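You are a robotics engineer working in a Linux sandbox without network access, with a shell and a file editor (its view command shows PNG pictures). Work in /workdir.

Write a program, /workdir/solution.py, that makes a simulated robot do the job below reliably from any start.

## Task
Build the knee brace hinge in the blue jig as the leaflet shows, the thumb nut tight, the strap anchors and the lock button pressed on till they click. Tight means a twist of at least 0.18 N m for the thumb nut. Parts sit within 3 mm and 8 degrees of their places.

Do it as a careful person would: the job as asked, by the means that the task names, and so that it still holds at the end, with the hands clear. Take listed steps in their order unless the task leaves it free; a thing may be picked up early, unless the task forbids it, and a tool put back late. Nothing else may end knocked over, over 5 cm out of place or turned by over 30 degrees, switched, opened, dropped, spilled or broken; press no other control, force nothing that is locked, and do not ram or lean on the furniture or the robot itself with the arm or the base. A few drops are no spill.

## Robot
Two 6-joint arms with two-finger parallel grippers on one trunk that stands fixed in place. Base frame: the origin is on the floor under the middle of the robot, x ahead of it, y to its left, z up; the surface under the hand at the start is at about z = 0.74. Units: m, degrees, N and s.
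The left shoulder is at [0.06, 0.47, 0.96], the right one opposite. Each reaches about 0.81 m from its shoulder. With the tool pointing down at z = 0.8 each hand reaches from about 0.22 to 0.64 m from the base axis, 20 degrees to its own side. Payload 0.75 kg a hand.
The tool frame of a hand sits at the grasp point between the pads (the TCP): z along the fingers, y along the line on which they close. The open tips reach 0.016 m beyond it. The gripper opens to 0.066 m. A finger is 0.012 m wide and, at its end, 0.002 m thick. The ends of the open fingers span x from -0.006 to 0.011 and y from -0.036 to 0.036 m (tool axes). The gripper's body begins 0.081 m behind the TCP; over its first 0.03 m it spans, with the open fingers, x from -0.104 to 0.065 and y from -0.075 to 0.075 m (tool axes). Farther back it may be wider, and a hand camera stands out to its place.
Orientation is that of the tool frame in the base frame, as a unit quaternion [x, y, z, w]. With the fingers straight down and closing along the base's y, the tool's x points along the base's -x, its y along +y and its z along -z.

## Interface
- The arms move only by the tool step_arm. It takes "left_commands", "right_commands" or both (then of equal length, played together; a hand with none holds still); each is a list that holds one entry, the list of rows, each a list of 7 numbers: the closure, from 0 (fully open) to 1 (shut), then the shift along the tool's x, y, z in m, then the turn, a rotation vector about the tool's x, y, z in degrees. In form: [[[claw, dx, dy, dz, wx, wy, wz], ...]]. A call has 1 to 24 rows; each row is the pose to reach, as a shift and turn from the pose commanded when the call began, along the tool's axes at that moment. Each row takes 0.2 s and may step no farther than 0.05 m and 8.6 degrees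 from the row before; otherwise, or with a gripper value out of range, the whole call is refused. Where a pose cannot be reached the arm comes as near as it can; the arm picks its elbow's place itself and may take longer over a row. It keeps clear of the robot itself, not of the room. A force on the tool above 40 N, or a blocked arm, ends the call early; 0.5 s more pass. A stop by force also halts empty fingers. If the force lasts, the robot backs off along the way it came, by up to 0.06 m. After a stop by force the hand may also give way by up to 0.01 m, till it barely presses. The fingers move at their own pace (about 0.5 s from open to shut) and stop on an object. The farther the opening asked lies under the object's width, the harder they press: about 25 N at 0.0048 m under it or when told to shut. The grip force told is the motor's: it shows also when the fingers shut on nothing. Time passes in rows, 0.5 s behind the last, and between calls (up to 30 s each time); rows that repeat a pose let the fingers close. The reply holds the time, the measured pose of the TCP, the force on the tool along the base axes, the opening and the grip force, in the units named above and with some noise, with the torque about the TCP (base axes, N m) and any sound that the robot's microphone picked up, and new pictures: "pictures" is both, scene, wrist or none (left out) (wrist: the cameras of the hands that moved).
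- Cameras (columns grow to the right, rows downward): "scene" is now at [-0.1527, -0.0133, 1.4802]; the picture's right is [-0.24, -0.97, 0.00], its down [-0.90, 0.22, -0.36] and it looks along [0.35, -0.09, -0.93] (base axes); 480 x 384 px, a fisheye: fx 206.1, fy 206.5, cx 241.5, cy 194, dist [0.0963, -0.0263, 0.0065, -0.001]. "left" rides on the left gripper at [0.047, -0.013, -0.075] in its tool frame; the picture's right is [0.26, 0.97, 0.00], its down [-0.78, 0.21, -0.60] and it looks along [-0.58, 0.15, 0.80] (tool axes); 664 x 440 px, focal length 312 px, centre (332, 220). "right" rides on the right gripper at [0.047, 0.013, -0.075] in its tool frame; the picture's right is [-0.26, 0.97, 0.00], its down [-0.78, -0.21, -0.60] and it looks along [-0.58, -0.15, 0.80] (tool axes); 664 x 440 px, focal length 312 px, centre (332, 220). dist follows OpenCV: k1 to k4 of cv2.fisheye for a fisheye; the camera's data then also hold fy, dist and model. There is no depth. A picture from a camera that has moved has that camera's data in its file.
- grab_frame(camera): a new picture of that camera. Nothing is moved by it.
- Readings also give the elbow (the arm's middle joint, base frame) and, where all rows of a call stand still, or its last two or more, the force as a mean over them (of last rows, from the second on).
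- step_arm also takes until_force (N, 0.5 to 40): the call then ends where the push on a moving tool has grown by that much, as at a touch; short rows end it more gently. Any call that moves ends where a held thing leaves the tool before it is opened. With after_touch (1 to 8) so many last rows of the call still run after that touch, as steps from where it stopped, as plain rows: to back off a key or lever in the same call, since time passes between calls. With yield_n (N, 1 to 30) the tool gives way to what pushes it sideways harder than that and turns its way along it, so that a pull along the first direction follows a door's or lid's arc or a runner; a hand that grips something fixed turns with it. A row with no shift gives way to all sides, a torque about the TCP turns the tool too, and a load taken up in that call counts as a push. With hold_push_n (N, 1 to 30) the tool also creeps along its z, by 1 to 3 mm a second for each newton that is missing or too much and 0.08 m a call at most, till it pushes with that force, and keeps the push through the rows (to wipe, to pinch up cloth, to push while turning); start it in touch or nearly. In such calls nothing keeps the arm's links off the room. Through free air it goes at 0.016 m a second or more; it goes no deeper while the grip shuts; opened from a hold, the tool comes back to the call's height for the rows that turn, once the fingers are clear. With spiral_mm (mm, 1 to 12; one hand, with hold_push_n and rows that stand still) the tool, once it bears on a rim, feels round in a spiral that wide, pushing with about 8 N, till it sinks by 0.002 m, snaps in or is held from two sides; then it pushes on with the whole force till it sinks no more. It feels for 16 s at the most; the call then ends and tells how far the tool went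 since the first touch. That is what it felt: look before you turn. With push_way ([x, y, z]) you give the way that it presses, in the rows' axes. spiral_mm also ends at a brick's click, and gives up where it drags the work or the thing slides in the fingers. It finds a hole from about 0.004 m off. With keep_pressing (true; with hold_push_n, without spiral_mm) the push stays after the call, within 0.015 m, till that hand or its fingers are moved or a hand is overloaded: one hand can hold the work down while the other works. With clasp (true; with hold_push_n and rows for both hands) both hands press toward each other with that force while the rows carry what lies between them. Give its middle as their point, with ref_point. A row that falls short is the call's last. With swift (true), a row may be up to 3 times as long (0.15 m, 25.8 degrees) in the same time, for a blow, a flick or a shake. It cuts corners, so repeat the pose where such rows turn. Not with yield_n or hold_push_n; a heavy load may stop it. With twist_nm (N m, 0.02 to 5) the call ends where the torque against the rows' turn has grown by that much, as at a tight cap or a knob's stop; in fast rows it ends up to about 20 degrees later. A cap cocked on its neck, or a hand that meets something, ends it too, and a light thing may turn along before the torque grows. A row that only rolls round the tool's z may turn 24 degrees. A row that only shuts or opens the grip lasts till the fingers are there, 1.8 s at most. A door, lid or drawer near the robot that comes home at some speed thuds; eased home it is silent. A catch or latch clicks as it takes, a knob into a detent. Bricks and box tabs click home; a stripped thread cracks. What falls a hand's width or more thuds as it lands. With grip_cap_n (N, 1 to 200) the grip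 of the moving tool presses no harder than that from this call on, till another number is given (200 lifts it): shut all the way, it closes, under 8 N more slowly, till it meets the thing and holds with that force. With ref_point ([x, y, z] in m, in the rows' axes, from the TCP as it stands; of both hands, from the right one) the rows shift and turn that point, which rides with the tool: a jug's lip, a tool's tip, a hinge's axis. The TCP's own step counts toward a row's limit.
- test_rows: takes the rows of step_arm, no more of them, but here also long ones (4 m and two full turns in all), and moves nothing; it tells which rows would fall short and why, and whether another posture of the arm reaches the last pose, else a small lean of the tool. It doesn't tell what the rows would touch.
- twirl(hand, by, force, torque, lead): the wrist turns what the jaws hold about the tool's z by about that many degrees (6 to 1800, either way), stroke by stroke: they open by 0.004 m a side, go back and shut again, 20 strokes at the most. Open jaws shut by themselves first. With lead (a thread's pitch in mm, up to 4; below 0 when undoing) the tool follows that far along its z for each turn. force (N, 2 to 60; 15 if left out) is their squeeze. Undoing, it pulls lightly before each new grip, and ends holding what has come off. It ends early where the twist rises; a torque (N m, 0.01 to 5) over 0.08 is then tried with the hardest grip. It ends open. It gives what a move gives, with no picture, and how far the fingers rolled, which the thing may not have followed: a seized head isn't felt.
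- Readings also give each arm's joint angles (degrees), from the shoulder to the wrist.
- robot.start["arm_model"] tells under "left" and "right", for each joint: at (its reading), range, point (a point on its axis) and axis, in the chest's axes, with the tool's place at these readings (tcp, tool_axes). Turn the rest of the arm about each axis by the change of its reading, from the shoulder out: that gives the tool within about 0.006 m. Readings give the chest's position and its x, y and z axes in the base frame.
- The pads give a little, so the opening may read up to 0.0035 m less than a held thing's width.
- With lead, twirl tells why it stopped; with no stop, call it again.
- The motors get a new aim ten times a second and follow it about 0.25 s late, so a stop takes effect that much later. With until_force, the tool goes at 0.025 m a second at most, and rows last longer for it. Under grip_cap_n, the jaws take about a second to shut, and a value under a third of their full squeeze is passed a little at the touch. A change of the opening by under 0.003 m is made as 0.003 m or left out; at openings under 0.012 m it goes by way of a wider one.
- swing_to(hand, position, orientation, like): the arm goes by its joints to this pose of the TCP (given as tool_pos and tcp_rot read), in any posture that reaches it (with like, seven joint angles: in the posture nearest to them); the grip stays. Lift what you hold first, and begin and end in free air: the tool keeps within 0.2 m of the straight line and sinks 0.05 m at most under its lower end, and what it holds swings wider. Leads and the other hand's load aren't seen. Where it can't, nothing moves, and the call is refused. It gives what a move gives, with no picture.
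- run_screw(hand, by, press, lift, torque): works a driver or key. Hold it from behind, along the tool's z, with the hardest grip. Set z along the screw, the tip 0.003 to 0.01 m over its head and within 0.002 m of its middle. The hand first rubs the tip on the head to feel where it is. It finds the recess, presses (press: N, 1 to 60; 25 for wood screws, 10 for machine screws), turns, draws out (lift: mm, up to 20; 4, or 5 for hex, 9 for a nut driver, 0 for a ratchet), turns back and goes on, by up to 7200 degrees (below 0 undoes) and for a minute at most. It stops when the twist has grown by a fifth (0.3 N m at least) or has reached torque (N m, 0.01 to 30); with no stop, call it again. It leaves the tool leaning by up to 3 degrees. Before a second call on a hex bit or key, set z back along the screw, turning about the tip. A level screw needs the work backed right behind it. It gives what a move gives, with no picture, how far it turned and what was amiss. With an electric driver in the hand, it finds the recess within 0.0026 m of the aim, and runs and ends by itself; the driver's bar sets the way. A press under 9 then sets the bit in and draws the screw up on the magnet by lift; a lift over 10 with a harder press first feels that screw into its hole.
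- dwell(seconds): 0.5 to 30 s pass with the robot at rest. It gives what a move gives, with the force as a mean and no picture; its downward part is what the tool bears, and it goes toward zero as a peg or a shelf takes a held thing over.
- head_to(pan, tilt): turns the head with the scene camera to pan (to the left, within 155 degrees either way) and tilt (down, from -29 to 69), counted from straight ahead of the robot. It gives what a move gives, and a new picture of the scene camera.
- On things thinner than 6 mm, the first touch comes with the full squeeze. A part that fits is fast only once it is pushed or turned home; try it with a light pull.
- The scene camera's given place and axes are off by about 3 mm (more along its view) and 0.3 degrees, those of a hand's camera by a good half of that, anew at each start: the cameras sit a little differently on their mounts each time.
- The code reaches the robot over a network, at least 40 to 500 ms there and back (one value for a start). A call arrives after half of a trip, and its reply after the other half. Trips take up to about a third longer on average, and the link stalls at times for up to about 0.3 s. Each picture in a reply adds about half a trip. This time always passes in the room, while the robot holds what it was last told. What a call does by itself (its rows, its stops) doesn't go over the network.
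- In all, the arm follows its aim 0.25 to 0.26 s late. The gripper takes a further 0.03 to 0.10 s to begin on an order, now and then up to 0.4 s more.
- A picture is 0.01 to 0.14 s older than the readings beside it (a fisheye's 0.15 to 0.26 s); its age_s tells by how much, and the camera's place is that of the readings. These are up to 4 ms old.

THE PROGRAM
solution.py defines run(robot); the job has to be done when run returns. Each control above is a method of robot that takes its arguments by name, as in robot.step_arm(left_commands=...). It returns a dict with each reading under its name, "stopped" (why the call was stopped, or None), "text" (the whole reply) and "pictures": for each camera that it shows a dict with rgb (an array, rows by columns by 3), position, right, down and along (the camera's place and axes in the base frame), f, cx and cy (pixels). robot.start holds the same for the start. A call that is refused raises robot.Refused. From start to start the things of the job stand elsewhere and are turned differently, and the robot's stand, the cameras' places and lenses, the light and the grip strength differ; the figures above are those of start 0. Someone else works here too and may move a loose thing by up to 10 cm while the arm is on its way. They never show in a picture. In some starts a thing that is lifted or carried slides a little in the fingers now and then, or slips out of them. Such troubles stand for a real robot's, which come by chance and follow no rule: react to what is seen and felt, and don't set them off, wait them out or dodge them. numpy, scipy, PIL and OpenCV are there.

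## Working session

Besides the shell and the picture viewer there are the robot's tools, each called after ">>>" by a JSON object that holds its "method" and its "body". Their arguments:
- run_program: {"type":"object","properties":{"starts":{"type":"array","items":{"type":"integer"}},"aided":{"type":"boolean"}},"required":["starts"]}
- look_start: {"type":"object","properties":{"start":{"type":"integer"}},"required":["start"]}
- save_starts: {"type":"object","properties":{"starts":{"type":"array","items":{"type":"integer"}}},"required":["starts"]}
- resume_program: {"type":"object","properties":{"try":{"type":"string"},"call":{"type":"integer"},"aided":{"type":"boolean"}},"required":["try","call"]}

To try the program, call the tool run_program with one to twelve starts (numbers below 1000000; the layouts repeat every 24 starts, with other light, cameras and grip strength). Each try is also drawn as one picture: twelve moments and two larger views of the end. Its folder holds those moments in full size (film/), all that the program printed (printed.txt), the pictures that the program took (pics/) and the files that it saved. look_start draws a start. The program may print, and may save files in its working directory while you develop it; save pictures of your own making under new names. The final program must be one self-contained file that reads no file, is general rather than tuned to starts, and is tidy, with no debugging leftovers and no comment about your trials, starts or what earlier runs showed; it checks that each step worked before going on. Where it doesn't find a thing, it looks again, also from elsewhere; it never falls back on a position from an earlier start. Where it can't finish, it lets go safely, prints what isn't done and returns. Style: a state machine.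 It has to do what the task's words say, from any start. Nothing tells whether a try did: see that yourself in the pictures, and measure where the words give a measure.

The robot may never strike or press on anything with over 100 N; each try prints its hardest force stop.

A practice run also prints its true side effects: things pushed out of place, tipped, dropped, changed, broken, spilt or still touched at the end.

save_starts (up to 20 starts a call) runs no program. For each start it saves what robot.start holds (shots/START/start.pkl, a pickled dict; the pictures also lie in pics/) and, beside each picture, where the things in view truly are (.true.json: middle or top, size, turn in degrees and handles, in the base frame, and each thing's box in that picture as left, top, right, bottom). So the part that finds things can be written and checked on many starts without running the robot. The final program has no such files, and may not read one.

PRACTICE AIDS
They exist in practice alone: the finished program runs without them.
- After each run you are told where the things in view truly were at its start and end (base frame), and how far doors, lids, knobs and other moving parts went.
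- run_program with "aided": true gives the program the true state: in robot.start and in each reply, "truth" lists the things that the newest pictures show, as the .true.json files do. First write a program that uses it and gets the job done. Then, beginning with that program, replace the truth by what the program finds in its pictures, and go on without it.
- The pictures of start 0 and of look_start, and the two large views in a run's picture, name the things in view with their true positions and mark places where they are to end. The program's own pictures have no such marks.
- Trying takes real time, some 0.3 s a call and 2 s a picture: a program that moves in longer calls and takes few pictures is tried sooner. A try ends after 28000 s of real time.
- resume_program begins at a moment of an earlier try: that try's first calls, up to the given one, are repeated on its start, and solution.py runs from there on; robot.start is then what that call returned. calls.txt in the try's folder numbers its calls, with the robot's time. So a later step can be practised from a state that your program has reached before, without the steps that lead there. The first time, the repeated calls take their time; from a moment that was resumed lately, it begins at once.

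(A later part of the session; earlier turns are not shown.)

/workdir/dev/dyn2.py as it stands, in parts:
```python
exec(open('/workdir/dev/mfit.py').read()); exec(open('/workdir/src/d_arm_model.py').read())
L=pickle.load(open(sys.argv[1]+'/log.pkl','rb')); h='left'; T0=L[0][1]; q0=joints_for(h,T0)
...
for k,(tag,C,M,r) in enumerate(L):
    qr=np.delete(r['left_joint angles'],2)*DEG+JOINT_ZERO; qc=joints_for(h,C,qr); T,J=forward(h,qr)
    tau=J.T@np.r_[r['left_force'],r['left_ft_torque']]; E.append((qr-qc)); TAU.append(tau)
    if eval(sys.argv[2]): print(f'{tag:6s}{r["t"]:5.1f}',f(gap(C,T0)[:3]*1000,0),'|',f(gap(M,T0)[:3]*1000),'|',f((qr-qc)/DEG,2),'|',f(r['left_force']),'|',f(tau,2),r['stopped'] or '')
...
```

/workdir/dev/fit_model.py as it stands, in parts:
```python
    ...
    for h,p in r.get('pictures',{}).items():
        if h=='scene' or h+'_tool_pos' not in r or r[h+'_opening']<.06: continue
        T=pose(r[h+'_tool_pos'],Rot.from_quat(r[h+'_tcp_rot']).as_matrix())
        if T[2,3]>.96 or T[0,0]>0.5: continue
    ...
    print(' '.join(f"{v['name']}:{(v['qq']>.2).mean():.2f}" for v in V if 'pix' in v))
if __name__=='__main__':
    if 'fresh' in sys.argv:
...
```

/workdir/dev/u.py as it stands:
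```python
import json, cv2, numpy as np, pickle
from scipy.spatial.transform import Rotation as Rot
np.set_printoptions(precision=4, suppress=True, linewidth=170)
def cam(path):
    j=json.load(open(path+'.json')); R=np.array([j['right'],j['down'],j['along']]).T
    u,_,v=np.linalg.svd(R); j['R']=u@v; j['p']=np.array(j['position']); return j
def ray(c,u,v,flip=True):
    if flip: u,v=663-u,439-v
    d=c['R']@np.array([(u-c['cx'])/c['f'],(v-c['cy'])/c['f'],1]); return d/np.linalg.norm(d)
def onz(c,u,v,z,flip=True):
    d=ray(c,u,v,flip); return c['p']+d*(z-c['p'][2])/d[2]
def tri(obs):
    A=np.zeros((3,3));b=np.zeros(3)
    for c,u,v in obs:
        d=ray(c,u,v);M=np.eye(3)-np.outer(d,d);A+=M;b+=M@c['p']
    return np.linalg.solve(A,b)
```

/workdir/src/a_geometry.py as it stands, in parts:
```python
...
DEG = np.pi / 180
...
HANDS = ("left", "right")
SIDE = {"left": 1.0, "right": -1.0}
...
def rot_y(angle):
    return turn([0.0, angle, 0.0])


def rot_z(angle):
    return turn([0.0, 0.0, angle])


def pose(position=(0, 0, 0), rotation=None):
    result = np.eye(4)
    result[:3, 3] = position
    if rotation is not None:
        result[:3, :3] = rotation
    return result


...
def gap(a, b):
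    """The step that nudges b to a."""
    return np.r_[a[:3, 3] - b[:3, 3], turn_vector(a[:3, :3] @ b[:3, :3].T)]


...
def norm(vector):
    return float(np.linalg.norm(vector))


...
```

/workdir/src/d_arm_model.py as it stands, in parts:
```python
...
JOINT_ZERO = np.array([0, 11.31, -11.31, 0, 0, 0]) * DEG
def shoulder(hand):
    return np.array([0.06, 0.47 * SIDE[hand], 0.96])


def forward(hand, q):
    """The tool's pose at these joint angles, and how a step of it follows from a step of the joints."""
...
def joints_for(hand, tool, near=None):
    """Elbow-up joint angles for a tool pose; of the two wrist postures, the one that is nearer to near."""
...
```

View /tmp/m1.png

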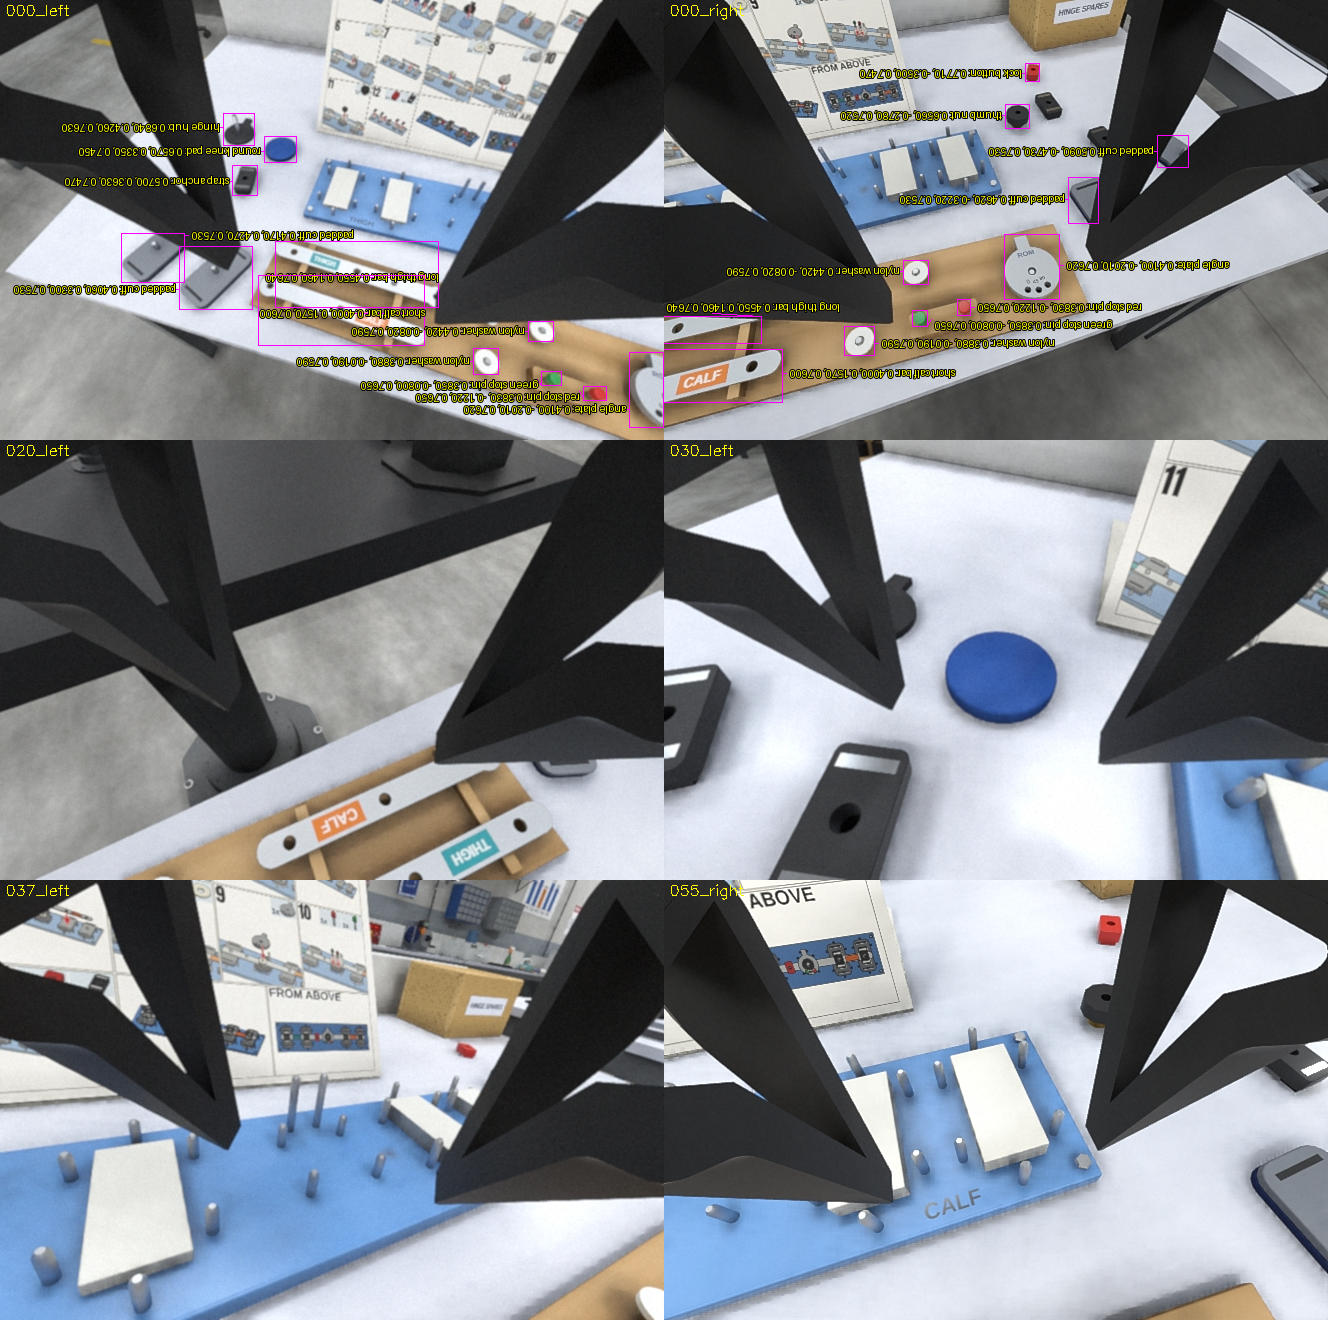

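```bash
cd /workdir
cat > /tmp/exp.py <<'E'
import pickle
DOWN=np.diag([-1.,1,-1])
def tilted(az,t): return rot_z(az)@rot_y(-t)@DOWN
def run(robot):
    rng=np.random.default_rng(1); log=[]; C={}; Q={}
    def sample(h):
        s=SIDE[h]
        while 1:
            p=np.array([rng.uniform(.38,.63),s*rng.uniform(.16,.42),rng.uniform(.85,.88)])
            d=p-shoulder(h); az=np.arctan2(d[1],d[0])+rng.uniform(-35,35)*DEG
            T=pose(p,tilted(az,rng.uniform(10,50)*DEG)); w=norm(p-.2*T[:3,2]-shoulder(h))
            if .3<w<.585 and (w>.5 or rng.random()<.3): return joints_for(h,T)
    for h in HANDS:
        Q[h]=joints_for(h,pose([.45,.25*SIDE[h],.9],tilted(-.5*SIDE[h],.4))); T=forward(h,Q[h])[0]; C[h]=T
        r=robot.swing_to(hand=h,position=list(T[:3,3]),orientation=list(Rotation.from_matrix(T[:3,:3]).as_quat()))
    log.append(('swing',dict(Q),r))
    def go(goal,n,hold,tag,claw=0.):
        kw={}
        for h in HANDS:
            rows=[]
            for i in range(n+hold):
                u=min(1,(i+1)/n); u=u*u*(3-2*u); T=forward(h,Q[h]+u*(goal[h]-Q[h]))[0]; d=gap(T,C[h]); R=C[h][:3,:3].T
                rows.append([claw,*map(float,R@d[:3]),*map(float,R@d[3:]/DEG)])
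            kw[h+'_commands']=[rows]; Q[h]=goal[h]; C[h]=T
        r=robot.step_arm(**kw); log.append((tag,dict(Q),r))
        if r['stopped']: print(tag,r['stopped'])
    for k in range(9):
        goal={h:sample(h) for h in HANDS}
        n=int(max(np.ceil(max(norm(gap(forward(h,goal[h])[0],C[h])[:3])/.025,np.abs(goal[h]-Q[h]).max()/(4*DEG))) for h in HANDS))
        go(goal,min(22,max(n,3)),0,'big',k/10)
        if k<3:
            for s in (.5,3): log.append(('dwell',dict(Q),robot.dwell(seconds=s)))
        sg={h:rng.choice([-1,1],6) for h in HANDS}; a=np.array([1.2,2.6,2.2,1.5,1.5,1.5])*DEG
        for h in HANDS: sg[h][1]=-1
        go({h:Q[h]+sg[h]*a for h in HANDS},2,1,'out',k/10)
        if k%3==0:
            for i in range(3): go({h:Q[h]+sg[h]*.05*DEG for h in HANDS},1,0,'tiny',k/10)
        go({h:Q[h]-sg[h]*a for h in HANDS},2,1,'back',k/10)
        if k%3==1:
            for i in range(3): go({h:Q[h]-sg[h]*.1*DEG for h in HANDS},1,0,'small',k/10)
    pickle.dump((robot.start['arm_model'],log),open('log.pkl','wb'))
E
cat src/a_geometry.py src/d_arm_model.py /tmp/exp.py > solution.py
```

```text
(no output)
```

>>> {"method": "run_program", "body": {"starts": [0,1,2]}}

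```text
start 0: the program ran to its end; ended at 89 s after 53 calls; force stops 0; side effects: none; picture: runs/009_start0/film.png
truly, at the start (base frame, m): round knee pad middle [0.657, 0.335, 0.745], turned -87.0 degrees; hinge hub middle [0.684, 0.426, 0.763], turned -90.0 degrees; long thigh bar middle [0.455, 0.146, 0.764], turned -93.0 degrees; nylon washer middle [0.388, -0.019, 0.759], turned -93.0 degrees; short calf bar middle [0.4, 0.157, 0.76], turned -93.0 degrees; nylon washer middle [0.442, -0.082, 0.759], turned -93.0 degrees; angle plate middle [0.41, -0.201, 0.762], turned -93.0 degrees; green stop pin middle [0.385, -0.08, 0.765], turned -93.0 degrees; red stop pin middle [0.383, -0.122, 0.765], turned -93.0 degrees; padded cuff middle [0.406, 0.33, 0.753], turned -112.0 degrees; padded cuff middle [0.417, 0.427, 0.753], turned -110.0 degrees; padded cuff middle [0.462, -0.322, 0.753], turned -86.0 degrees; padded cuff middle [0.509, -0.473, 0.753], turned -72.0 degrees; thumb nut middle [0.656, -0.278, 0.752], turned -113.0 degrees; lock button middle [0.771, -0.35, 0.747], turned -117.0 degrees; strap anchor middle [0.57, 0.363, 0.747], turned -79.0 degrees
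truly, at the end (base frame, m): round knee pad middle [0.657, 0.335, 0.745], turned -87.0 degrees; hinge hub middle [0.684, 0.426, 0.763], turned -90.0 degrees; long thigh bar middle [0.455, 0.146, 0.764], turned -93.0 degrees; nylon washer middle [0.388, -0.019, 0.759], turned -93.0 degrees; short calf bar middle [0.4, 0.157, 0.76], turned -93.0 degrees; nylon washer middle [0.442, -0.082, 0.759], turned -93.0 degrees; angle plate middle [0.41, -0.201, 0.762], turned -93.0 degrees; green stop pin middle [0.385, -0.08, 0.765], turned -93.0 degrees; red stop pin middle [0.383, -0.122, 0.765], turned -93.0 degrees; padded cuff middle [0.406, 0.33, 0.753], turned -112.0 degrees; padded cuff middle [0.417, 0.427, 0.753], turned -110.0 degrees; padded cuff middle [0.462, -0.322, 0.753], turned -86.0 degrees; padded cuff middle [0.509, -0.473, 0.753], turned -72.0 degrees; thumb nut middle [0.656, -0.278, 0.752], turned -113.0 degrees; strap anchor middle [0.57, 0.363, 0.747], turned -79.0 degrees; strap anchor middle [0.675, -0.339, 0.747], turned -89.0 degrees

start 1: the program ran to its end; ended at 87 s after 53 calls; force stops 0; side effects: none; picture: runs/009_start1/film.png
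truly, at the start (base frame, m): round knee pad middle [0.74, 0.311, 0.745], turned -93.0 degrees; hinge hub middle [0.752, 0.439, 0.763], turned -98.0 degrees; nylon washer middle [0.436, -0.013, 0.759], turned -91.0 degrees; long thigh bar middle [0.439, 0.156, 0.764], turned -91.0 degrees; nylon washer middle [0.379, -0.012, 0.759], turned -91.0 degrees; short calf bar middle [0.384, 0.165, 0.76], turned -91.0 degrees; nylon washer middle [0.435, -0.073, 0.759], turned -91.0 degrees; angle plate middle [0.408, -0.193, 0.762], turned -91.0 degrees; green stop pin middle [0.378, -0.073, 0.765], turned -91.0 degrees; red stop pin middle [0.377, -0.115, 0.765], turned -91.0 degrees; padded cuff middle [0.441, 0.34, 0.753], turned -92.0 degrees; padded cuff middle [0.46, 0.477, 0.753], turned -93.0 degrees; padded cuff middle [0.431, -0.287, 0.753], turned -93.0 degrees; padded cuff middle [0.448, -0.414, 0.753], turned -83.0 degrees; thumb nut middle [0.658, -0.316, 0.752], turned -128.0 degrees; strap anchor middle [0.582, 0.363, 0.747], turned -102.0 degrees
truly, at the end (base frame, m): round knee pad middle [0.74, 0.311, 0.745], turned -93.0 degrees; hinge hub middle [0.752, 0.439, 0.763], turned -98.0 degrees; nylon washer middle [0.436, -0.013, 0.759], turned -91.0 degrees; long thigh bar middle [0.439, 0.156, 0.764], turned -91.0 degrees; nylon washer middle [0.379, -0.012, 0.759], turned -91.0 degrees; short calf bar middle [0.384, 0.165, 0.76], turned -91.0 degrees; nylon washer middle [0.435, -0.073, 0.759], turned -91.0 degrees; angle plate middle [0.408, -0.193, 0.762], turned -91.0 degrees; green stop pin middle [0.378, -0.073, 0.765], turned -91.0 degrees; red stop pin middle [0.377, -0.115, 0.765], turned -91.0 degrees; padded cuff middle [0.441, 0.34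, 0.753], turned -92.0 degrees; padded cuff middle [0.46, 0.477, 0.753], turned -93.0 degrees; padded cuff middle [0.431, -0.287, 0.753], turned -93.0 degrees; padded cuff middle [0.448, -0.414, 0.753], turned -83.0 degrees; thumb nut middle [0.658, -0.316, 0.752], turned -128.0 degrees; lock button middle [0.674, -0.442, 0.747], turned -70.0 degrees

start 2: the program ran to its end; ended at 102 s after 53 calls; force stops 0; side effects: none; picture: runs/009_start2/film.png
truly, at the start (base frame, m): round knee pad middle [0.661, 0.317, 0.745], turned -116.0 degrees; hinge hub middle [0.765, 0.428, 0.763], turned -77.0 degrees; nylon washer middle [0.466, -0.029, 0.759], turned -91.0 degrees; long thigh bar middle [0.469, 0.14, 0.764], turned -91.0 degrees; nylon washer middle [0.409, -0.027, 0.759], turned -91.0 degrees; short calf bar middle [0.414, 0.15, 0.76], turned -91.0 degrees; nylon washer middle [0.465, -0.088, 0.759], turned -91.0 degrees; angle plate middle [0.437, -0.208, 0.762], turned -91.0 degrees; green stop pin middle [0.408, -0.088, 0.765], turned -91.0 degrees; red stop pin middle [0.407, -0.13, 0.765], turned -91.0 degrees; padded cuff middle [0.434, 0.323, 0.753], turned -103.0 degrees; padded cuff middle [0.431, 0.448, 0.753], turned -59.0 degrees; padded cuff middle [0.459, -0.313, 0.753], turned -93.0 degrees; padded cuff middle [0.429, -0.433, 0.753], turned -66.0 degrees; thumb nut middle [0.694, -0.278, 0.752], turned -73.0 degrees; lock button middle [0.769, -0.41, 0.747], turned -92.0 degrees
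truly, at the end (base frame, m): round knee pad middle [0.661, 0.317, 0.745], turned -116.0 degrees; hinge hub middle [0.765, 0.428, 0.763], turned -77.0 degrees; nylon washer middle [0.466, -0.029, 0.759], turned -91.0 degrees; long thigh bar middle [0.469, 0.14, 0.764], turned -91.0 degrees; nylon washer middle [0.409, -0.027, 0.759], turned -91.0 degrees; short calf bar middle [0.414, 0.15, 0.76], turned -91.0 degrees; nylon washer middle [0.465, -0.088, 0.759], turned -91.0 degrees; angle plate middle [0.437, -0.208, 0.762], turned -91.0 degrees; padded cuff middle [0.434, 0.323, 0.753], turned -103.0 degrees; padded cuff middle [0.431, 0.448, 0.753], turned -59.0 degrees; padded cuff middle [0.459, -0.313, 0.753], turned -93.0 degrees; padded cuff middle [0.429, -0.433, 0.753], turned -66.0 degrees; thumb nut middle [0.694, -0.278, 0.752], turned -73.0 degrees; lock button middle [0.769, -0.41, 0.747], turned -92.0 degrees; strap anchor middle [0.547, 0.322, 0.747], turned -96.0 degrees; strap anchor middle [0.543, 0.427, 0.747], turned -97.0 degrees
```

```bash
ls -lt --time-style=full-iso /workdir/runs | head -5
```

```text
total 40
drwxr-xr-x 4 agent agent 4096 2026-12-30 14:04:23.994929399 +0000 009_start2
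drwxr-xr-x 4 agent agent 4096 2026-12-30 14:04:06.178928647 +0000 009_start0
drwxr-xr-x 4 agent agent 4096 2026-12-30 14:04:04.810928590 +0000 009_start1
drwxr-xr-x 4 agent agent 4096 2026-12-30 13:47:54.026887644 +0000 008_start0
```

```bash
cd /workdir
cat > dev/dyn3.py <<'E'
import sys; sys.path.insert(0,'/workdir/dev')
from u import *
for f in ['src/a_geometry.py','src/d_arm_model.py']: exec(open('/workdir/'+f).read())
def qof(r,h): return np.delete(r[h+'_joint angles'],2)*DEG+JOINT_ZERO
def Tof(r,h): return pose(r[h+'_tool_pos'],Rot.from_quat(r[h+'_tcp_rot']).as_matrix())
def grav(h,q):
    T,J=forward(h,q); w=np.r_[0,0,-9.,np.cross(T[:3,:3]@[-.0,0,-.11],[0,0,-9.])]; t=J.T@w
    t[1]+=3.8*np.sin(q[1])+1.4*np.sin(q[1]+q[2]); t[2]+=1.4*np.sin(q[1]+q[2]); return t
if __name__=='__main__':
  for s in range(3):
    am,log=pickle.load(open(f'runs/009_start{s}/log.pkl','rb'))
    for h in HANDS:
        if s==0 and h=='left':
            prev=None
            for tag,Q,r in log[:28]:
                T=Tof(r,h); q=joints_for(h,T,qof(r,h))
                print(f'{tag:6}',r['t'],((qof(r,h)-Q[h])/DEG).round(2),(np.zeros(3) if prev is None else (T[:3,3]-prev)*1000).round(1),grav(h,q).round(1)[1:],r[h+'_opening']); prev=T[:3,3]
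        rows=[(np.sign(b[1][h]-a[1][h]),qof(b[2],h),b[1][h],b[2],np.abs(qof(b[2],h)-qof(a[2],h))) for a,b in zip(log,log[1:]) if b[0] in('out','back')]
        out=''
        for j in range(6):
            R=[r for r in rows if r[4][j]>.15*DEG]
            g=np.array([grav(h,r[1])[j] for r in R]); d=np.array([r[0][j] for r in R]); y=np.array([(r[1]-r[2])[j]/DEG for r in R])
            A=np.c_[np.ones(len(g)),g,-d,-d*np.abs(g)]; x=np.linalg.solve(A.T@A+np.diag([1e-3,1e-2,1e-6,1e-2]),A.T@y); out+=f' | {x.round(2)} {np.std(y-A@x):.2f}'
        print(s,h,out.replace('  ',' '))
        K=[]
        for j in range(6):
            tau=np.array([(forward(h,r[1])[1].T@np.r_[r[3][h+'_force'],r[3][h+'_ft_torque']])[j] for r in rows]); e=np.array([(r[1]-r[2])[j] for r in rows]); g=np.array([grav(h,r[1])[j] for r in rows])
            A=np.c_[e,g,np.ones(len(g))]; x=np.linalg.lstsq(A,tau,rcond=None)[0]; K.append((x.round(2).tolist(),np.std(tau-A@x).round(2).item()))
        print('   K',K)
        e=np.array([gap(Tof(r,h),forward(h,qof(r,h))[0]) for _,_,r in log]); print('   fk',(e.mean(0)*1000).round(2),(e.std(0)*1000).round(2), log[3][2]['chest position'],log[3][2]['chest axes'][0])
E
python3 dev/dyn3.py
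```

```text
swing  3.7 [ 0.41  1.32  0.16 -0.16  0.13  0.31] [0. 0. 0.] [6.3 3.7 0.  0.3 0. ] 0.0661
big    6.5 [ 0.34  0.5   1.09 -0.26 -0.1   0.46] [167.5  98.2 -33.6] [ 9.1  4.  -0.1  0.2  0. ] 0.0661
dwell  7.7 [ 0.24  0.5   1.09 -0.26 -0.1   0.46] [ 0.2 -0.1  0.1] [ 9.1  4.  -0.1  0.2 -0. ] 0.0661
dwell  11.2 [ 0.24  0.6   0.99 -0.26 -0.1   0.46] [ 0.5  0.  -0.1] [ 9.1  4.  -0.1  0.2  0. ] 0.0661
out    12.5 [ 0.04  2.3   0.39 -0.46  0.5  -0.04] [ 14.9 -16.3  26.3] [ 9.2  4.2 -0.1  0.3 -0. ] 0.0661
tiny   13.3 [-0.01  2.35  0.44 -0.51  0.65 -0.09] [0.  0.  0.3] [ 9.2  4.2 -0.1  0.3 -0. ] 0.0661
tiny   14.1 [-0.06  2.4   0.29  0.04  0.4  -0.14] [ 1.3 -2.1  2.1] [ 9.2  4.2 -0.1  0.3 -0. ] 0.0661
tiny   14.9 [-0.11  2.35  0.34 -0.01  0.45 -0.19] [0.  0.  0.2] [ 9.2  4.2 -0.1  0.3  0. ] 0.0661
back   16.1 [-0.11  0.25  0.44 -0.11  0.15  0.11] [-11.8  19.  -19.9] [ 9.1  4.1 -0.1  0.2 -0. ] 0.0661
big    19.8 [-0.31  1.97  0.11  0.03  0.1   0.14] [ -76.5 -120.5  -10. ] [ 7.7  3.6 -0.2  0.1  0. ] 0.0591
dwell  20.9 [-0.31  1.97  0.11  0.13  0.1   0.14] [-0.1  0.   0.1] [ 7.7  3.6 -0.2  0.1  0. ] 0.0591
dwell  24.5 [-0.31  1.87  0.21  0.13 -0.    0.14] [-0.4 -0.1  0.3] [ 7.7  3.6 -0.2  0.1 -0. ] 0.0591
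out    25.7 [-0.21  2.07 -0.19 -0.57  0.1   0.34] [-16.5  -8.4   8.8] [ 7.5  3.6 -0.2  0.1 -0. ] 0.0591
back   26.9 [ 0.39  0.37  1.21  0.13 -0.2  -0.26] [11.1  4.1 -0.8] [ 7.6  3.6 -0.2  0.1  0. ] 0.0591
small  27.7 [ 0.49  0.27  1.11 -0.07 -0.1  -0.26] [ 1.1 -0.2  0.8] [ 7.6  3.6 -0.2  0.1  0. ] 0.0591
small  28.6 [ 0.29  0.47  1.01  0.53 -0.2  -0.46] [ 2.6  2.1 -0.6] [ 7.6  3.6 -0.2  0.1  0. ] 0.0591
small  29.7 [ 0.19  0.37  1.01  0.43 -0.1  -0.56] [1.5 1.3 0.1] [ 7.6  3.6 -0.2  0.1 -0. ] 0.0591
big    33.9 [ 0.28  0.93  0.59 -0.16  0.09 -0.23] [ 42.5 121.1 -14.1] [ 8.2  3.8 -0.   0.3  0. ] 0.0529
dwell  35.0 [ 0.28  0.93  0.49 -0.16  0.19 -0.23] [-0.1  0.1  0. ] [ 8.2  3.8 -0.   0.3 -0. ] 0.0529
dwell  38.6 [ 0.28  1.03  0.39 -0.16  0.19 -0.13] [0.6 0.1 0.3] [ 8.2  3.8 -0.   0.3  0. ] 0.0529
out    39.8 [ 0.08  2.13  1.19  0.34 -0.31 -0.13] [10.6 12.8 21.1] [ 8.2  4.  -0.   0.3  0. ] 0.0529
back   41.0 [-0.42  0.93 -0.21 -0.06 -0.01 -0.43] [ -5.   -7.3 -17. ] [ 8.2  3.9 -0.   0.3 -0. ] 0.0529
big    44.6 [ 0.17  1.68 -0.01 -0.57  0.26  0.39] [-62.7  15.1   2. ] [ 6.5  3.3 -0.1  0.2  0. ] 0.0459
out    45.9 [ 0.47  1.28  1.29 -1.57 -0.24  1.29] [ 9.6  3.1 29. ] [ 6.4  3.6 -0.1  0.2  0. ] 0.0459
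tiny   46.9 [ 0.52  1.33  1.04 -1.72 -0.19  1.64] [ 1.7 -0.2  1.6] [ 6.4  3.6 -0.1  0.2 -0. ] 0.0459
tiny   47.7 [ 0.27  1.38  1.09 -0.07 -0.04 -0.11] [0.5 1.  1. ] [ 6.4  3.6 -0.1  0.2 -0. ] 0.0459
tiny   48.5 [ 0.22  1.43  0.94 -0.12  0.21 -0.26] [0.6 0.  0.6] [ 6.5  3.6 -0.1  0.2 -0. ] 0.0459
back   49.7 [-0.18  0.63 -0.06  0.18  0.31 -0.36] [ -8.   -1.  -21.1] [ 6.5  3.4 -0.1  0.2 -0. ] 0.0459
0 left  | [0.04 0.  0.23 0. ] 0.23 | [0.04 0.16 0.19 0.07] 0.19 | [-0.14 0.17 0.76 -0.09] 0.26 | [ 0.25 1.75 -0.24 0.92] 1.03 | [ 0.13 -0.22 -0.08 0.72] 0.20 | [-0.3 -0.  0.21 -0. ] 0.91
   K [([5.43, 0.0, -0.05], 0.27), ([30.67, 0.03, -0.64], 0.3), ([34.82, 0.21, -0.92], 0.3), ([-0.02, 0.28, -0.01], 0.06), ([-11.59, -0.3, 0.08], 0.17), ([-0.15, 0.0, -0.01], 0.03)]
   fk [-0.39  0.22  0.43 -0.79 -0.46  0.85] [0.22 0.27 0.29 0.88 1.08 0.93] [0.0, 0.0001, 0.9601] [1.0, 0.0, 0.0]
0 right  | [-0.  0.  0.31 0. ] 0.12 | [-0.51 0.23 -0.11 0.11] 0.14 | [ 1.7 -0.37 2.19 -0.45] 0.32 | [-0.09 0.73 0.14 0.24] 0.17 | [ 0.43 -0.92 -0.04 0.44] 0.26 | [-0.01 -0.  0.28 -0. ] 0.18
   K [([8.25, 0.0, 0.02], 0.26), ([25.28, -0.08, 0.07], 0.46), ([51.16, 0.58, -2.51], 0.57), ([-7.12, 0.2, -0.01], 0.08), ([19.72, 0.53, -0.22], 0.44), ([2.92, 0.0, 0.0], 0.02)]
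   fk [-0.31 -0.02  0.58  0.51 -0.73 -0.43] [0.22 0.27 0.33 1.06 0.99 1.04] [0.0, 0.0001, 0.9601] [1.0, 0.0, 0.0]
1 left  | [0.02 0.  0.25 0. ] 0.12 | [0.27 0.14 0.06 0.09] 0.11 | [ 0.49 -0.04 0.88 -0.12] 0.22 | [ 0.36 0.55 -0.15 0.63] 1.46 | [-0.22 1.56 0.06 0.19] 0.18 | [-0.4  0.  0.65 -0. ] 1.35
   K [([25.59, 0.0, -0.02], 0.34), ([43.44, 0.0, -0.85], 0.35), ([45.11, 0.32, -1.37], 0.33), ([0.03, 0.04, -0.0], 0.09), ([8.73, -0.32, 0.04], 0.23), ([0.21, 0.0, -0.0], 0.04)]
   fk [-0.42  0.19  0.4  -0.55 -0.47  0.8 ] [0.24 0.29 0.3  0.92 0.86 1.18] [-0.0001, -0.0, 0.9598] [1.0, 0.0, 0.0]
1 right  | [-0.04 0.  0.2  0. ] 0.12 | [0.23 0.13 0.13 0.07] 0.11 | [-0.46 0.25 -0.5  0.25] 0.20 | [ 0.03 2.04 0.22 -1.27] 0.19 | [ 0.1 -0.18 -0.17 1.36] 0.17 | [-0.18 0.  0.26 0. ] 0.22
   K [([19.2, 0.0, -0.0], 0.32), ([31.55, -0.0, -0.59], 0.47), ([68.74, -0.07, -0.35], 0.38), ([-4.28, 0.33, -0.01], 0.09), ([-24.66, 0.28, -0.05], 0.39), ([3.02, 0.0, 0.0], 0.03)]
   fk [-0.32 -0.09  0.6   0.2  -0.83 -0.64] [0.19 0.32 0.29 0.89 1.01 0.9 ] [-0.0001, -0.0, 0.9598] [1.0, 0.0, 0.0]
2 left  | [-0.02 0.  0.21 0. ] 0.13 | [0.56 0.09 0.  0.1 ] 0.13 | [ 0.02 0.11 1.5 -0.3 ] 0.24 | [-0.11 0.2 -0.4  1.53] 0.79 | [ 0.17 -0.08 0.16 -0.33] 0.20 | [ 0.09 -0.  0.2  0. ] 0.86
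   K [([14.73, 0.0, -0.04], 0.2), ([33.63, -0.07, -0.04], 0.43), ([54.93, -0.32, 0.84], 0.34), ([0.57, 0.07, 0.01], 0.07), ([4.61, 0.24, -0.08], 0.26), ([0.03, -0.0, 0.0], 0.03)]
   fk [-0.45  0.18  0.38 -0.84 -0.2   0.53] [0.28 0.26 0.31 0.91 1.11 1.09] [0.0001, 0.0, 0.9598] [1.0, 0.0, 0.0]
2 right  | [0.01 0.  0.21 0. ] 0.09 | [ 0.61 0.1 -0.08 0.11] 0.12 | [-1.3  0.42 0.08 0.1 ] 0.26 | [-0.04 0.55 0.14 -0.06] 0.17 | [ 0.2  0.07 -0.07 0.92] 0.18 | [ 0.01 -0.  0.4  0. ] 0.21
   K [([26.0, 0.0, -0.04], 0.2), ([22.53, -0.03, -0.18], 0.41), ([63.03, -0.7, 2.35], 0.34), ([-0.64, -0.22, 0.0], 0.07), ([-53.02, 0.38, 0.1], 0.34), ([1.84, 0.0, 0.0], 0.01)]
   fk [-0.29 -0.11  0.6   0.66 -0.68 -1.07] [0.21 0.28 0.29 0.85 1.04 1.22] [0.0001, 0.0, 0.9598] [1.0, 0.0, 0.0]
```

```bash
cd /workdir; cat > /tmp/exp.py <<'E'
import pickle
DOWN=np.diag([-1.,1,-1])
def tilted(az,t): return rot_z(az)@rot_y(-t)@DOWN
def run(robot):
    log=[]; C={}; Q={}
    for h in HANDS:
        Q[h]=joints_for(h,pose([.66,.18*SIDE[h],.86],tilted(-.55*SIDE[h],.62))); T=forward(h,Q[h])[0]; C[h]=T
        r=robot.swing_to(hand=h,position=list(T[:3,3]),orientation=list(Rotation.from_matrix(T[:3,:3]).as_quat()))
    log.append(('swing',dict(Q),r))
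    def go(path,tag):
        kw={}
        for h in HANDS:
            rows=[]
            for p in path:
                T=forward(h,Q[h]+p[h])[0]; d=gap(T,C[h]); R=C[h][:3,:3].T
                rows.append([0.,*map(float,R@d[:3]),*map(float,R@d[3:]/DEG)])
            kw[h+'_commands']=[rows]; Q[h]=Q[h]+p[h]; C[h]=T
        r=robot.step_arm(**kw); log.append((tag,dict(Q),r))
        if r['stopped']: print(tag,r['stopped'])
    I=np.eye(6)*DEG
    for (ja,ba,sa),(jb,bb,sb) in [((1,2.4,.02),(4,1.5,.06)),((0,.8,.02),(5,1.5,.1)),((2,-2,-.03),(3,1.5,.1))]:
        go([{'left':I[ja]*ba*u,'right':I[jb]*bb*u} for u in np.linspace(.1,1,8)],'take')
        for k in range(16): go([{'left':I[ja]*sa,'right':I[jb]*sb}],f'step{ja}{jb}')
        for k in range(10): go([{'left':I[ja]*sa+I[5]*2,'right':I[jb]*sb+I[1]*(-.5)},{'left':I[ja]*sa,'right':I[jb]*sb}],f'wig{ja}{jb}')
    pickle.dump((robot.start['arm_model'],log),open('log.pkl','wb'))
E
cat src/a_geometry.py src/d_arm_model.py /tmp/exp.py > solution.py
cat > dev/dyn4.py <<'E'
from dyn3 import *
am,log=pickle.load(open(sys.argv[1]+'/log.pkl','rb'))
for a,b in zip(log,log[1:]):
    s=f'{b[0]:7}'
    for h in HANDS:
        d=(Tof(b[2],h)[:3,3]-Tof(a[2],h)[:3,3])*1000; c=norm(forward(h,b[1][h])[0][:3,3]-forward(h,a[1][h])[0][:3,3])*1000
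        s+=f' | c{c:4.2f} m{norm(d):4.1f} '+' '.join(f'{x:5.2f}' for x in (qof(b[2],h)-b[1][h])/DEG)
    print(s)
E
```

```text
(no output)
```

>>> {"method": "run_program", "body": {"starts": [0]}}

```text
start 0: the program ran to its end; ended at 82 s after 83 calls; force stops 0; side effects: none; picture: runs/010_start0/film.png
truly, at the start (base frame, m): round knee pad middle [0.657, 0.335, 0.745], turned -87.0 degrees; hinge hub middle [0.684, 0.426, 0.763], turned -90.0 degrees; long thigh bar middle [0.455, 0.146, 0.764], turned -93.0 degrees; nylon washer middle [0.388, -0.019, 0.759], turned -93.0 degrees; short calf bar middle [0.4, 0.157, 0.76], turned -93.0 degrees; nylon washer middle [0.442, -0.082, 0.759], turned -93.0 degrees; angle plate middle [0.41, -0.201, 0.762], turned -93.0 degrees; green stop pin middle [0.385, -0.08, 0.765], turned -93.0 degrees; red stop pin middle [0.383, -0.122, 0.765], turned -93.0 degrees; padded cuff middle [0.406, 0.33, 0.753], turned -112.0 degrees; padded cuff middle [0.417, 0.427, 0.753], turned -110.0 degrees; padded cuff middle [0.462, -0.322, 0.753], turned -86.0 degrees; padded cuff middle [0.509, -0.473, 0.753], turned -72.0 degrees; thumb nut middle [0.656, -0.278, 0.752], turned -113.0 degrees; lock button middle [0.771, -0.35, 0.747], turned -117.0 degrees; strap anchor middle [0.57, 0.363, 0.747], turned -79.0 degrees
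truly, at the end (base frame, m): round knee pad middle [0.657, 0.335, 0.745], turned -87.0 degrees; hinge hub middle [0.684, 0.426, 0.763], turned -90.0 degrees; long thigh bar middle [0.455, 0.146, 0.764], turned -93.0 degrees; nylon washer middle [0.388, -0.019, 0.759], turned -93.0 degrees; short calf bar middle [0.4, 0.157, 0.76], turned -93.0 degrees; nylon washer middle [0.442, -0.082, 0.759], turned -93.0 degrees; angle plate middle [0.41, -0.201, 0.762], turned -93.0 degrees; green stop pin middle [0.385, -0.08, 0.765], turned -93.0 degrees; red stop pin middle [0.383, -0.122, 0.765], turned -93.0 degrees; padded cuff middle [0.406, 0.33, 0.753], turned -112.0 degrees; padded cuff middle [0.417, 0.427, 0.753], turned -110.0 degrees; padded cuff middle [0.462, -0.322, 0.753], turned -86.0 degrees; padded cuff middle [0.509, -0.473, 0.753], turned -72.0 degrees; thumb nut middle [0.656, -0.278, 0.752], turned -113.0 degrees; lock button middle [0.771, -0.35, 0.747], turned -117.0 degrees; strap anchor middle [0.57, 0.363, 0.747], turned -79.0 degrees
```

```bash
cd /workdir; python3 dev/dyn4.py runs/010_start0
```

```text
take    | c28.22 m25.1  0.01  0.74  0.53 -0.03  0.16 -0.18 | c5.24 m 1.2  0.01  1.04  0.13 -0.13 -0.04  0.12
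step14  | c0.24 m 0.4  0.01  0.72  0.63  0.07  0.06 -0.18 | c0.21 m 1.4  0.01  1.04  0.43 -0.13 -0.40  0.12
step14  | c0.24 m 0.2  0.01  0.70  0.63  0.07 -0.04 -0.18 | c0.21 m 1.3  0.01  1.04  0.43 -0.33 -0.16  0.12
step14  | c0.24 m 0.2  0.01  0.68  0.63  0.07 -0.04 -0.18 | c0.21 m 1.1  0.01  1.04  0.43 -0.23  0.18  0.12
step14  | c0.24 m 0.1  0.01  0.66  0.63  0.07 -0.04 -0.18 | c0.21 m 0.1  0.01  1.04  0.43 -0.23  0.12  0.12
step14  | c0.24 m 2.9  0.01  0.84  0.53 -0.13  0.46 -0.18 | c0.21 m 0.3  0.01  1.04  0.53 -0.23 -0.14  0.12
step14  | c0.24 m 0.1  0.01  0.82  0.53 -0.23  0.46 -0.18 | c0.21 m 0.6  0.01  1.14  0.53 -0.23  0.00  0.12
step14  | c0.24 m 0.0  0.01  0.80  0.53 -0.23  0.46 -0.18 | c0.21 m 0.1  0.01  1.14  0.53 -0.23 -0.06  0.12
step14  | c0.24 m 0.1  0.01  0.78  0.53 -0.23  0.46 -0.18 | c0.21 m 0.1  0.01  1.14  0.53 -0.23 -0.12  0.12
step14  | c0.24 m 0.1  0.01  0.76  0.53 -0.23  0.46 -0.18 | c0.21 m 1.5  0.01  1.14  0.53 -0.23  0.22  0.12
step14  | c0.24 m 0.1  0.01  0.74  0.53 -0.23  0.36 -0.18 | c0.21 m 0.2  0.01  1.14  0.43 -0.23  0.16  0.12
step14  | c0.24 m 0.1  0.01  0.72  0.53 -0.23  0.36 -0.18 | c0.21 m 0.4  0.01  1.14  0.43 -0.13  0.00  0.12
step14  | c0.24 m 0.1  0.01  0.80  0.43 -0.23  0.36 -0.18 | c0.21 m 0.0  0.01  1.14  0.43 -0.13 -0.06  0.12
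step14  | c0.24 m 0.1  0.01  0.78  0.43 -0.23  0.36 -0.18 | c0.21 m 1.0  0.01  1.14  0.43 -0.13  0.18  0.12
step14  | c0.24 m 0.1  0.01  0.76  0.43 -0.23  0.36 -0.18 | c0.21 m 0.1  0.01  1.14  0.43 -0.13  0.12  0.12
step14  | c0.24 m 1.0  0.01  0.84  0.43 -0.23  0.26 -0.18 | c0.21 m 0.1  0.01  1.14  0.43 -0.13  0.06  0.12
step14  | c0.24 m 0.3  0.01  0.82  0.43 -0.23  0.16 -0.18 | c0.21 m 0.0  0.01  1.14  0.43 -0.13  0.00  0.12
wig14   | c0.24 m 0.8  0.01  0.90  0.43 -0.03  0.06  0.22 | c0.21 m 0.5  0.01  1.14  0.43 -0.13  0.24  0.12
wig14   | c0.24 m 0.4  0.01  0.88  0.53 -0.03 -0.04  0.22 | c0.21 m 0.6  0.01  1.14  0.43 -0.03 -0.12  0.12
wig14   | c0.24 m 1.9  0.01  0.96  0.53 -0.03  0.26  0.22 | c0.21 m 0.9  0.01  1.14  0.43 -0.23  0.02  0.12
wig14   | c0.24 m 1.4  0.01  1.04  0.43 -0.13 -0.14  0.42 | c0.21 m 0.4  0.01  1.14  0.33 -0.23  0.26  0.12
wig14   | c0.24 m 1.5  0.01  1.02  0.43 -0.03  0.36  0.62 | c0.21 m 0.7  0.01  1.14  0.33 -0.23  0.00  0.12
wig14   | c0.24 m 1.3  0.01  1.00  0.43 -0.03 -0.14  0.42 | c0.21 m 1.2  0.01  1.14  0.03 -0.03  0.74  0.12
wig14   | c0.24 m 2.1  0.01  1.08  0.53 -0.03  0.16  0.22 | c0.21 m 1.5  0.01  1.14 -0.17 -0.13  0.78  0.12
wig14   | c0.24 m 0.4  0.01  1.06  0.53 -0.13  0.06  0.52 | c0.21 m 0.9  0.01  1.14  0.03 -0.03  0.12  0.02
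wig14   | c0.24 m 0.6  0.01  1.04  0.53 -0.13  0.26  0.42 | c0.21 m 0.4  0.01  1.14  0.03 -0.13  0.16  0.02
wig14   | c0.24 m 2.3  0.01  1.02  0.53 -0.03 -0.24  0.32 | c0.21 m 0.6  0.01  1.24  0.03 -0.23  0.30  0.02
take    | c9.22 m 6.4 -0.29  1.02  0.53 -0.23  0.36  0.22 | c0.00 m 1.3  0.01  1.24  0.03 -0.03  0.60 -0.48
step05  | c0.23 m 0.1 -0.21  1.02  0.43 -0.23  0.36  0.22 | c0.00 m 0.0  0.01  1.24  0.03 -0.03  0.60 -0.58
step05  | c0.23 m 0.2 -0.23  1.02  0.43 -0.13  0.26  0.22 | c0.00 m 0.2  0.01  1.24  0.03 -0.03  0.60 -0.68
step05  | c0.23 m 0.3 -0.25  1.02  0.43 -0.13  0.16  0.22 | c0.00 m 0.0  0.01  1.24  0.03 -0.03  0.60 -0.78
step05  | c0.23 m 1.0 -0.17  1.02  0.53 -0.13  0.06  0.22 | c0.00 m 0.0 -0.09  1.24  0.03 -0.03  0.60 -0.88
step05  | c0.23 m 0.2 -0.19  1.02  0.53 -0.13  0.06  0.22 | c0.00 m 0.8 -0.09  1.24  0.13 -0.03  0.30 -0.28
step05  | c0.23 m 0.1 -0.21  1.12  0.53 -0.13  0.06  0.22 | c0.00 m 0.2 -0.09  1.24  0.23 -0.03  0.30 -0.38
step05  | c0.23 m 0.1 -0.23  1.12  0.53 -0.13  0.06  0.22 | c0.00 m 0.1 -0.09  1.24  0.23 -0.03  0.30 -0.48
step05  | c0.23 m 0.1 -0.25  1.12  0.53 -0.13  0.06  0.22 | c0.00 m 0.1 -0.09  1.24  0.23 -0.03  0.30 -0.48
step05  | c0.23 m 1.3 -0.17  1.12  0.53 -0.13  0.06  0.22 | c0.00 m 0.1 -0.09  1.24  0.23 -0.03  0.30 -0.58
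step05  | c0.23 m 0.2 -0.19  1.12  0.53 -0.23  0.06  0.22 | c0.00 m 0.1 -0.09  1.24  0.23 -0.03  0.30 -0.68
step05  | c0.23 m 0.6 -0.21  1.12  0.53 -0.33  0.06  0.32 | c0.00 m 0.1 -0.09  1.24  0.23 -0.03  0.30 -0.78
step05  | c0.23 m 1.1 -0.13  1.12  0.53  0.07  0.16 -0.08 | c0.00 m 0.7 -0.09  1.24  0.23  0.37  0.30 -0.88
step05  | c0.23 m 0.1 -0.15  1.12  0.53  0.07  0.16 -0.08 | c0.00 m 0.1 -0.09  1.24  0.23  0.37  0.30 -0.98
step05  | c0.23 m 0.5 -0.17  1.12  0.53  0.07  0.26 -0.08 | c0.00 m 0.2 -0.09  1.24  0.23  0.37  0.40 -1.08
step05  | c0.23 m 0.2 -0.19  1.12  0.53  0.07  0.26 -0.08 | c0.00 m 0.1 -0.09  1.24  0.23  0.37  0.40 -1.18
step05  | c0.23 m 0.1 -0.21  1.12  0.43  0.17  0.26 -0.08 | c0.00 m 0.9 -0.09  1.24  0.13 -0.03  0.40 -0.28
wig05   | c0.23 m 1.5 -0.23  1.12  0.53  0.27 -0.24 -0.18 | c0.00 m 0.5 -0.09  1.24  0.13  0.07  0.20 -0.28
wig05   | c0.23 m 1.3 -0.25  1.12  0.53  0.17  0.16 -0.18 | c0.00 m 0.9 -0.09  1.24  0.03  0.07  0.70 -0.38
wig05   | c0.23 m 0.5 -0.27  1.12  0.83  0.17 -0.34  0.32 | c0.00 m 1.1 -0.09  1.24  0.03  0.07  0.40 -0.38
wig05   | c0.23 m 1.5 -0.29  1.12  0.83 -0.13  0.06  0.22 | c0.00 m 0.2 -0.09  1.24  0.03  0.07  0.40 -0.38
wig05   | c0.23 m 0.5 -0.31  1.12  0.83 -0.03 -0.14  0.22 | c0.00 m 0.4 -0.09  1.24  0.03  0.07  0.30 -0.48
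wig05   | c0.23 m 0.9 -0.33  1.12  0.83  0.17  0.06  0.12 | c0.00 m 0.8 -0.09  1.24  0.03  0.07  0.00 -0.58
wig05   | c0.23 m 0.1 -0.35  1.12  0.83  0.07 -0.04 -0.28 | c0.00 m 1.2 -0.09  1.34  0.03 -0.03  0.30 -0.48
wig05   | c0.23 m 0.4 -0.27  1.12  0.83 -0.43 -0.14  0.32 | c0.00 m 0.6 -0.09  1.34 -0.07  0.07  0.40 -0.18
wig05   | c0.23 m 1.1 -0.29  1.12  0.93 -0.13 -0.34  0.22 | c0.00 m 1.2 -0.09  1.34  0.23  0.17  0.10 -0.38
wig05   | c0.23 m 2.4 -0.21  1.12  1.33 -0.33 -0.64  0.32 | c0.00 m 1.1 -0.09  1.34  0.23 -0.33  0.10  0.02
take    | c16.56 m16.4 -0.21  1.22  0.93 -0.33  0.26 -0.18 | c3.39 m 4.3 -0.09  1.34  0.23 -0.13  0.50  0.02
step23  | c0.25 m 0.6 -0.21  1.22  0.96 -0.43  0.16 -0.08 | c0.23 m 0.0 -0.09  1.34  0.23 -0.23  0.50  0.02
step23  | c0.25 m 0.6 -0.21  1.22  0.99 -0.43  0.16 -0.08 | c0.23 m 1.5 -0.09  1.34  0.23 -0.03  0.10  0.02
step23  | c0.25 m 0.1 -0.21  1.22  1.02 -0.43  0.16 -0.08 | c0.23 m 0.1 -0.09  1.34  0.23 -0.13  0.10  0.02
step23  | c0.25 m 0.2 -0.21  1.22  0.95 -0.43  0.16 -0.08 | c0.23 m 0.2 -0.09  1.34  0.23 -0.23  0.20  0.02
step23  | c0.25 m 0.1 -0.21  1.22  0.98 -0.43  0.16 -0.08 | c0.23 m 0.1 -0.09  1.34  0.23 -0.33  0.30  0.02
step23  | c0.25 m 2.5 -0.21  1.22  0.61 -0.43  0.36 -0.08 | c0.23 m 1.1 -0.09  1.34  0.23 -0.03  0.50 -0.08
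step23  | c0.25 m 0.1 -0.21  1.22  0.64 -0.53  0.36  0.02 | c0.23 m 0.4 -0.09  1.34  0.13 -0.33  0.50 -0.08
step23  | c0.25 m 0.1 -0.21  1.22  0.67 -0.53  0.36  0.02 | c0.23 m 0.3 -0.09  1.34  0.13 -0.43  0.40 -0.08
step23  | c0.25 m 0.1 -0.21  1.22  0.70 -0.53  0.36  0.02 | c0.23 m 1.5 -0.09  1.34  0.23  0.07  0.20 -0.08
step23  | c0.25 m 2.0 -0.21  1.22  0.73  0.17 -0.04  0.02 | c0.23 m 0.6 -0.09  1.34  0.33 -0.23  0.00 -0.08
step23  | c0.25 m 0.1 -0.21  1.22  0.66  0.17  0.06  0.02 | c0.23 m 0.2 -0.09  1.34  0.33 -0.33  0.00 -0.08
step23  | c0.25 m 0.2 -0.21  1.22  0.69  0.17  0.16  0.02 | c0.23 m 0.4 -0.09  1.34  0.33 -0.43  0.00 -0.08
step23  | c0.25 m 0.1 -0.21  1.22  0.72  0.17  0.16  0.02 | c0.23 m 1.6 -0.09  1.34  0.33  0.17  0.00 -0.28
step23  | c0.25 m 0.1 -0.21  1.22  0.75  0.17  0.16  0.02 | c0.23 m 0.0 -0.09  1.34  0.33  0.07  0.00 -0.28
step23  | c0.25 m 0.1 -0.21  1.22  0.78  0.17  0.16  0.02 | c0.23 m 0.1 -0.09  1.34  0.33 -0.03  0.00 -0.28
step23  | c0.25 m 0.1 -0.21  1.22  0.81  0.17  0.16  0.02 | c0.23 m 0.1 -0.09  1.34  0.43 -0.13  0.00 -0.28
wig23   | c0.25 m 1.6 -0.21  1.22  0.84 -0.33 -0.24  0.62 | c0.23 m 4.9 -0.09  1.34  1.13 -0.23 -0.20 -0.08
wig23   | c0.25 m 2.9 -0.11  1.22  1.37  0.27 -0.64 -0.28 | c0.23 m 1.2 -0.09  1.34  1.13  0.07 -0.20 -0.18
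wig23   | c0.25 m 1.1 -0.11  1.22  1.40  0.17 -0.24 -0.38 | c0.23 m 1.3 -0.09  1.24  1.13 -0.13 -0.50 -0.18
wig23   | c0.25 m 0.6 -0.11  1.22  1.43 -0.13 -0.24  0.42 | c0.23 m 1.3 -0.09  1.24  0.83 -0.13  0.00 -0.18
wig23   | c0.25 m 0.7 -0.11  1.22  1.46  0.17 -0.34  0.12 | c0.23 m 1.3 -0.09  1.24  0.73 -0.23 -0.20 -0.18
wig23   | c0.25 m 0.2 -0.11  1.22  1.49  0.17 -0.34  0.02 | c0.23 m 2.7 -0.09  1.24  1.23 -0.23 -0.60 -0.18
wig23   | c0.25 m 0.4 -0.11  1.22  1.52 -0.13 -0.34  0.12 | c0.23 m 0.9 -0.09  1.24  1.13 -0.13 -0.20 -0.08
wig23   | c0.25 m 0.4 -0.11  1.22  1.55 -0.33 -0.34  0.42 | c0.23 m 0.7 -0.09  1.24  0.93 -0.33  0.30 -0.08
wig23   | c0.25 m 1.3 -0.11  1.22  1.58  0.07 -0.74  0.22 | c0.23 m 0.5 -0.09  1.24  0.93 -0.33  0.20  0.12
wig23   | c0.25 m 1.4 -0.11  1.22  1.61  0.27 -0.34 -0.08 | c0.23 m 2.1 -0.09  1.24  0.83 -0.13 -0.10  0.02
```

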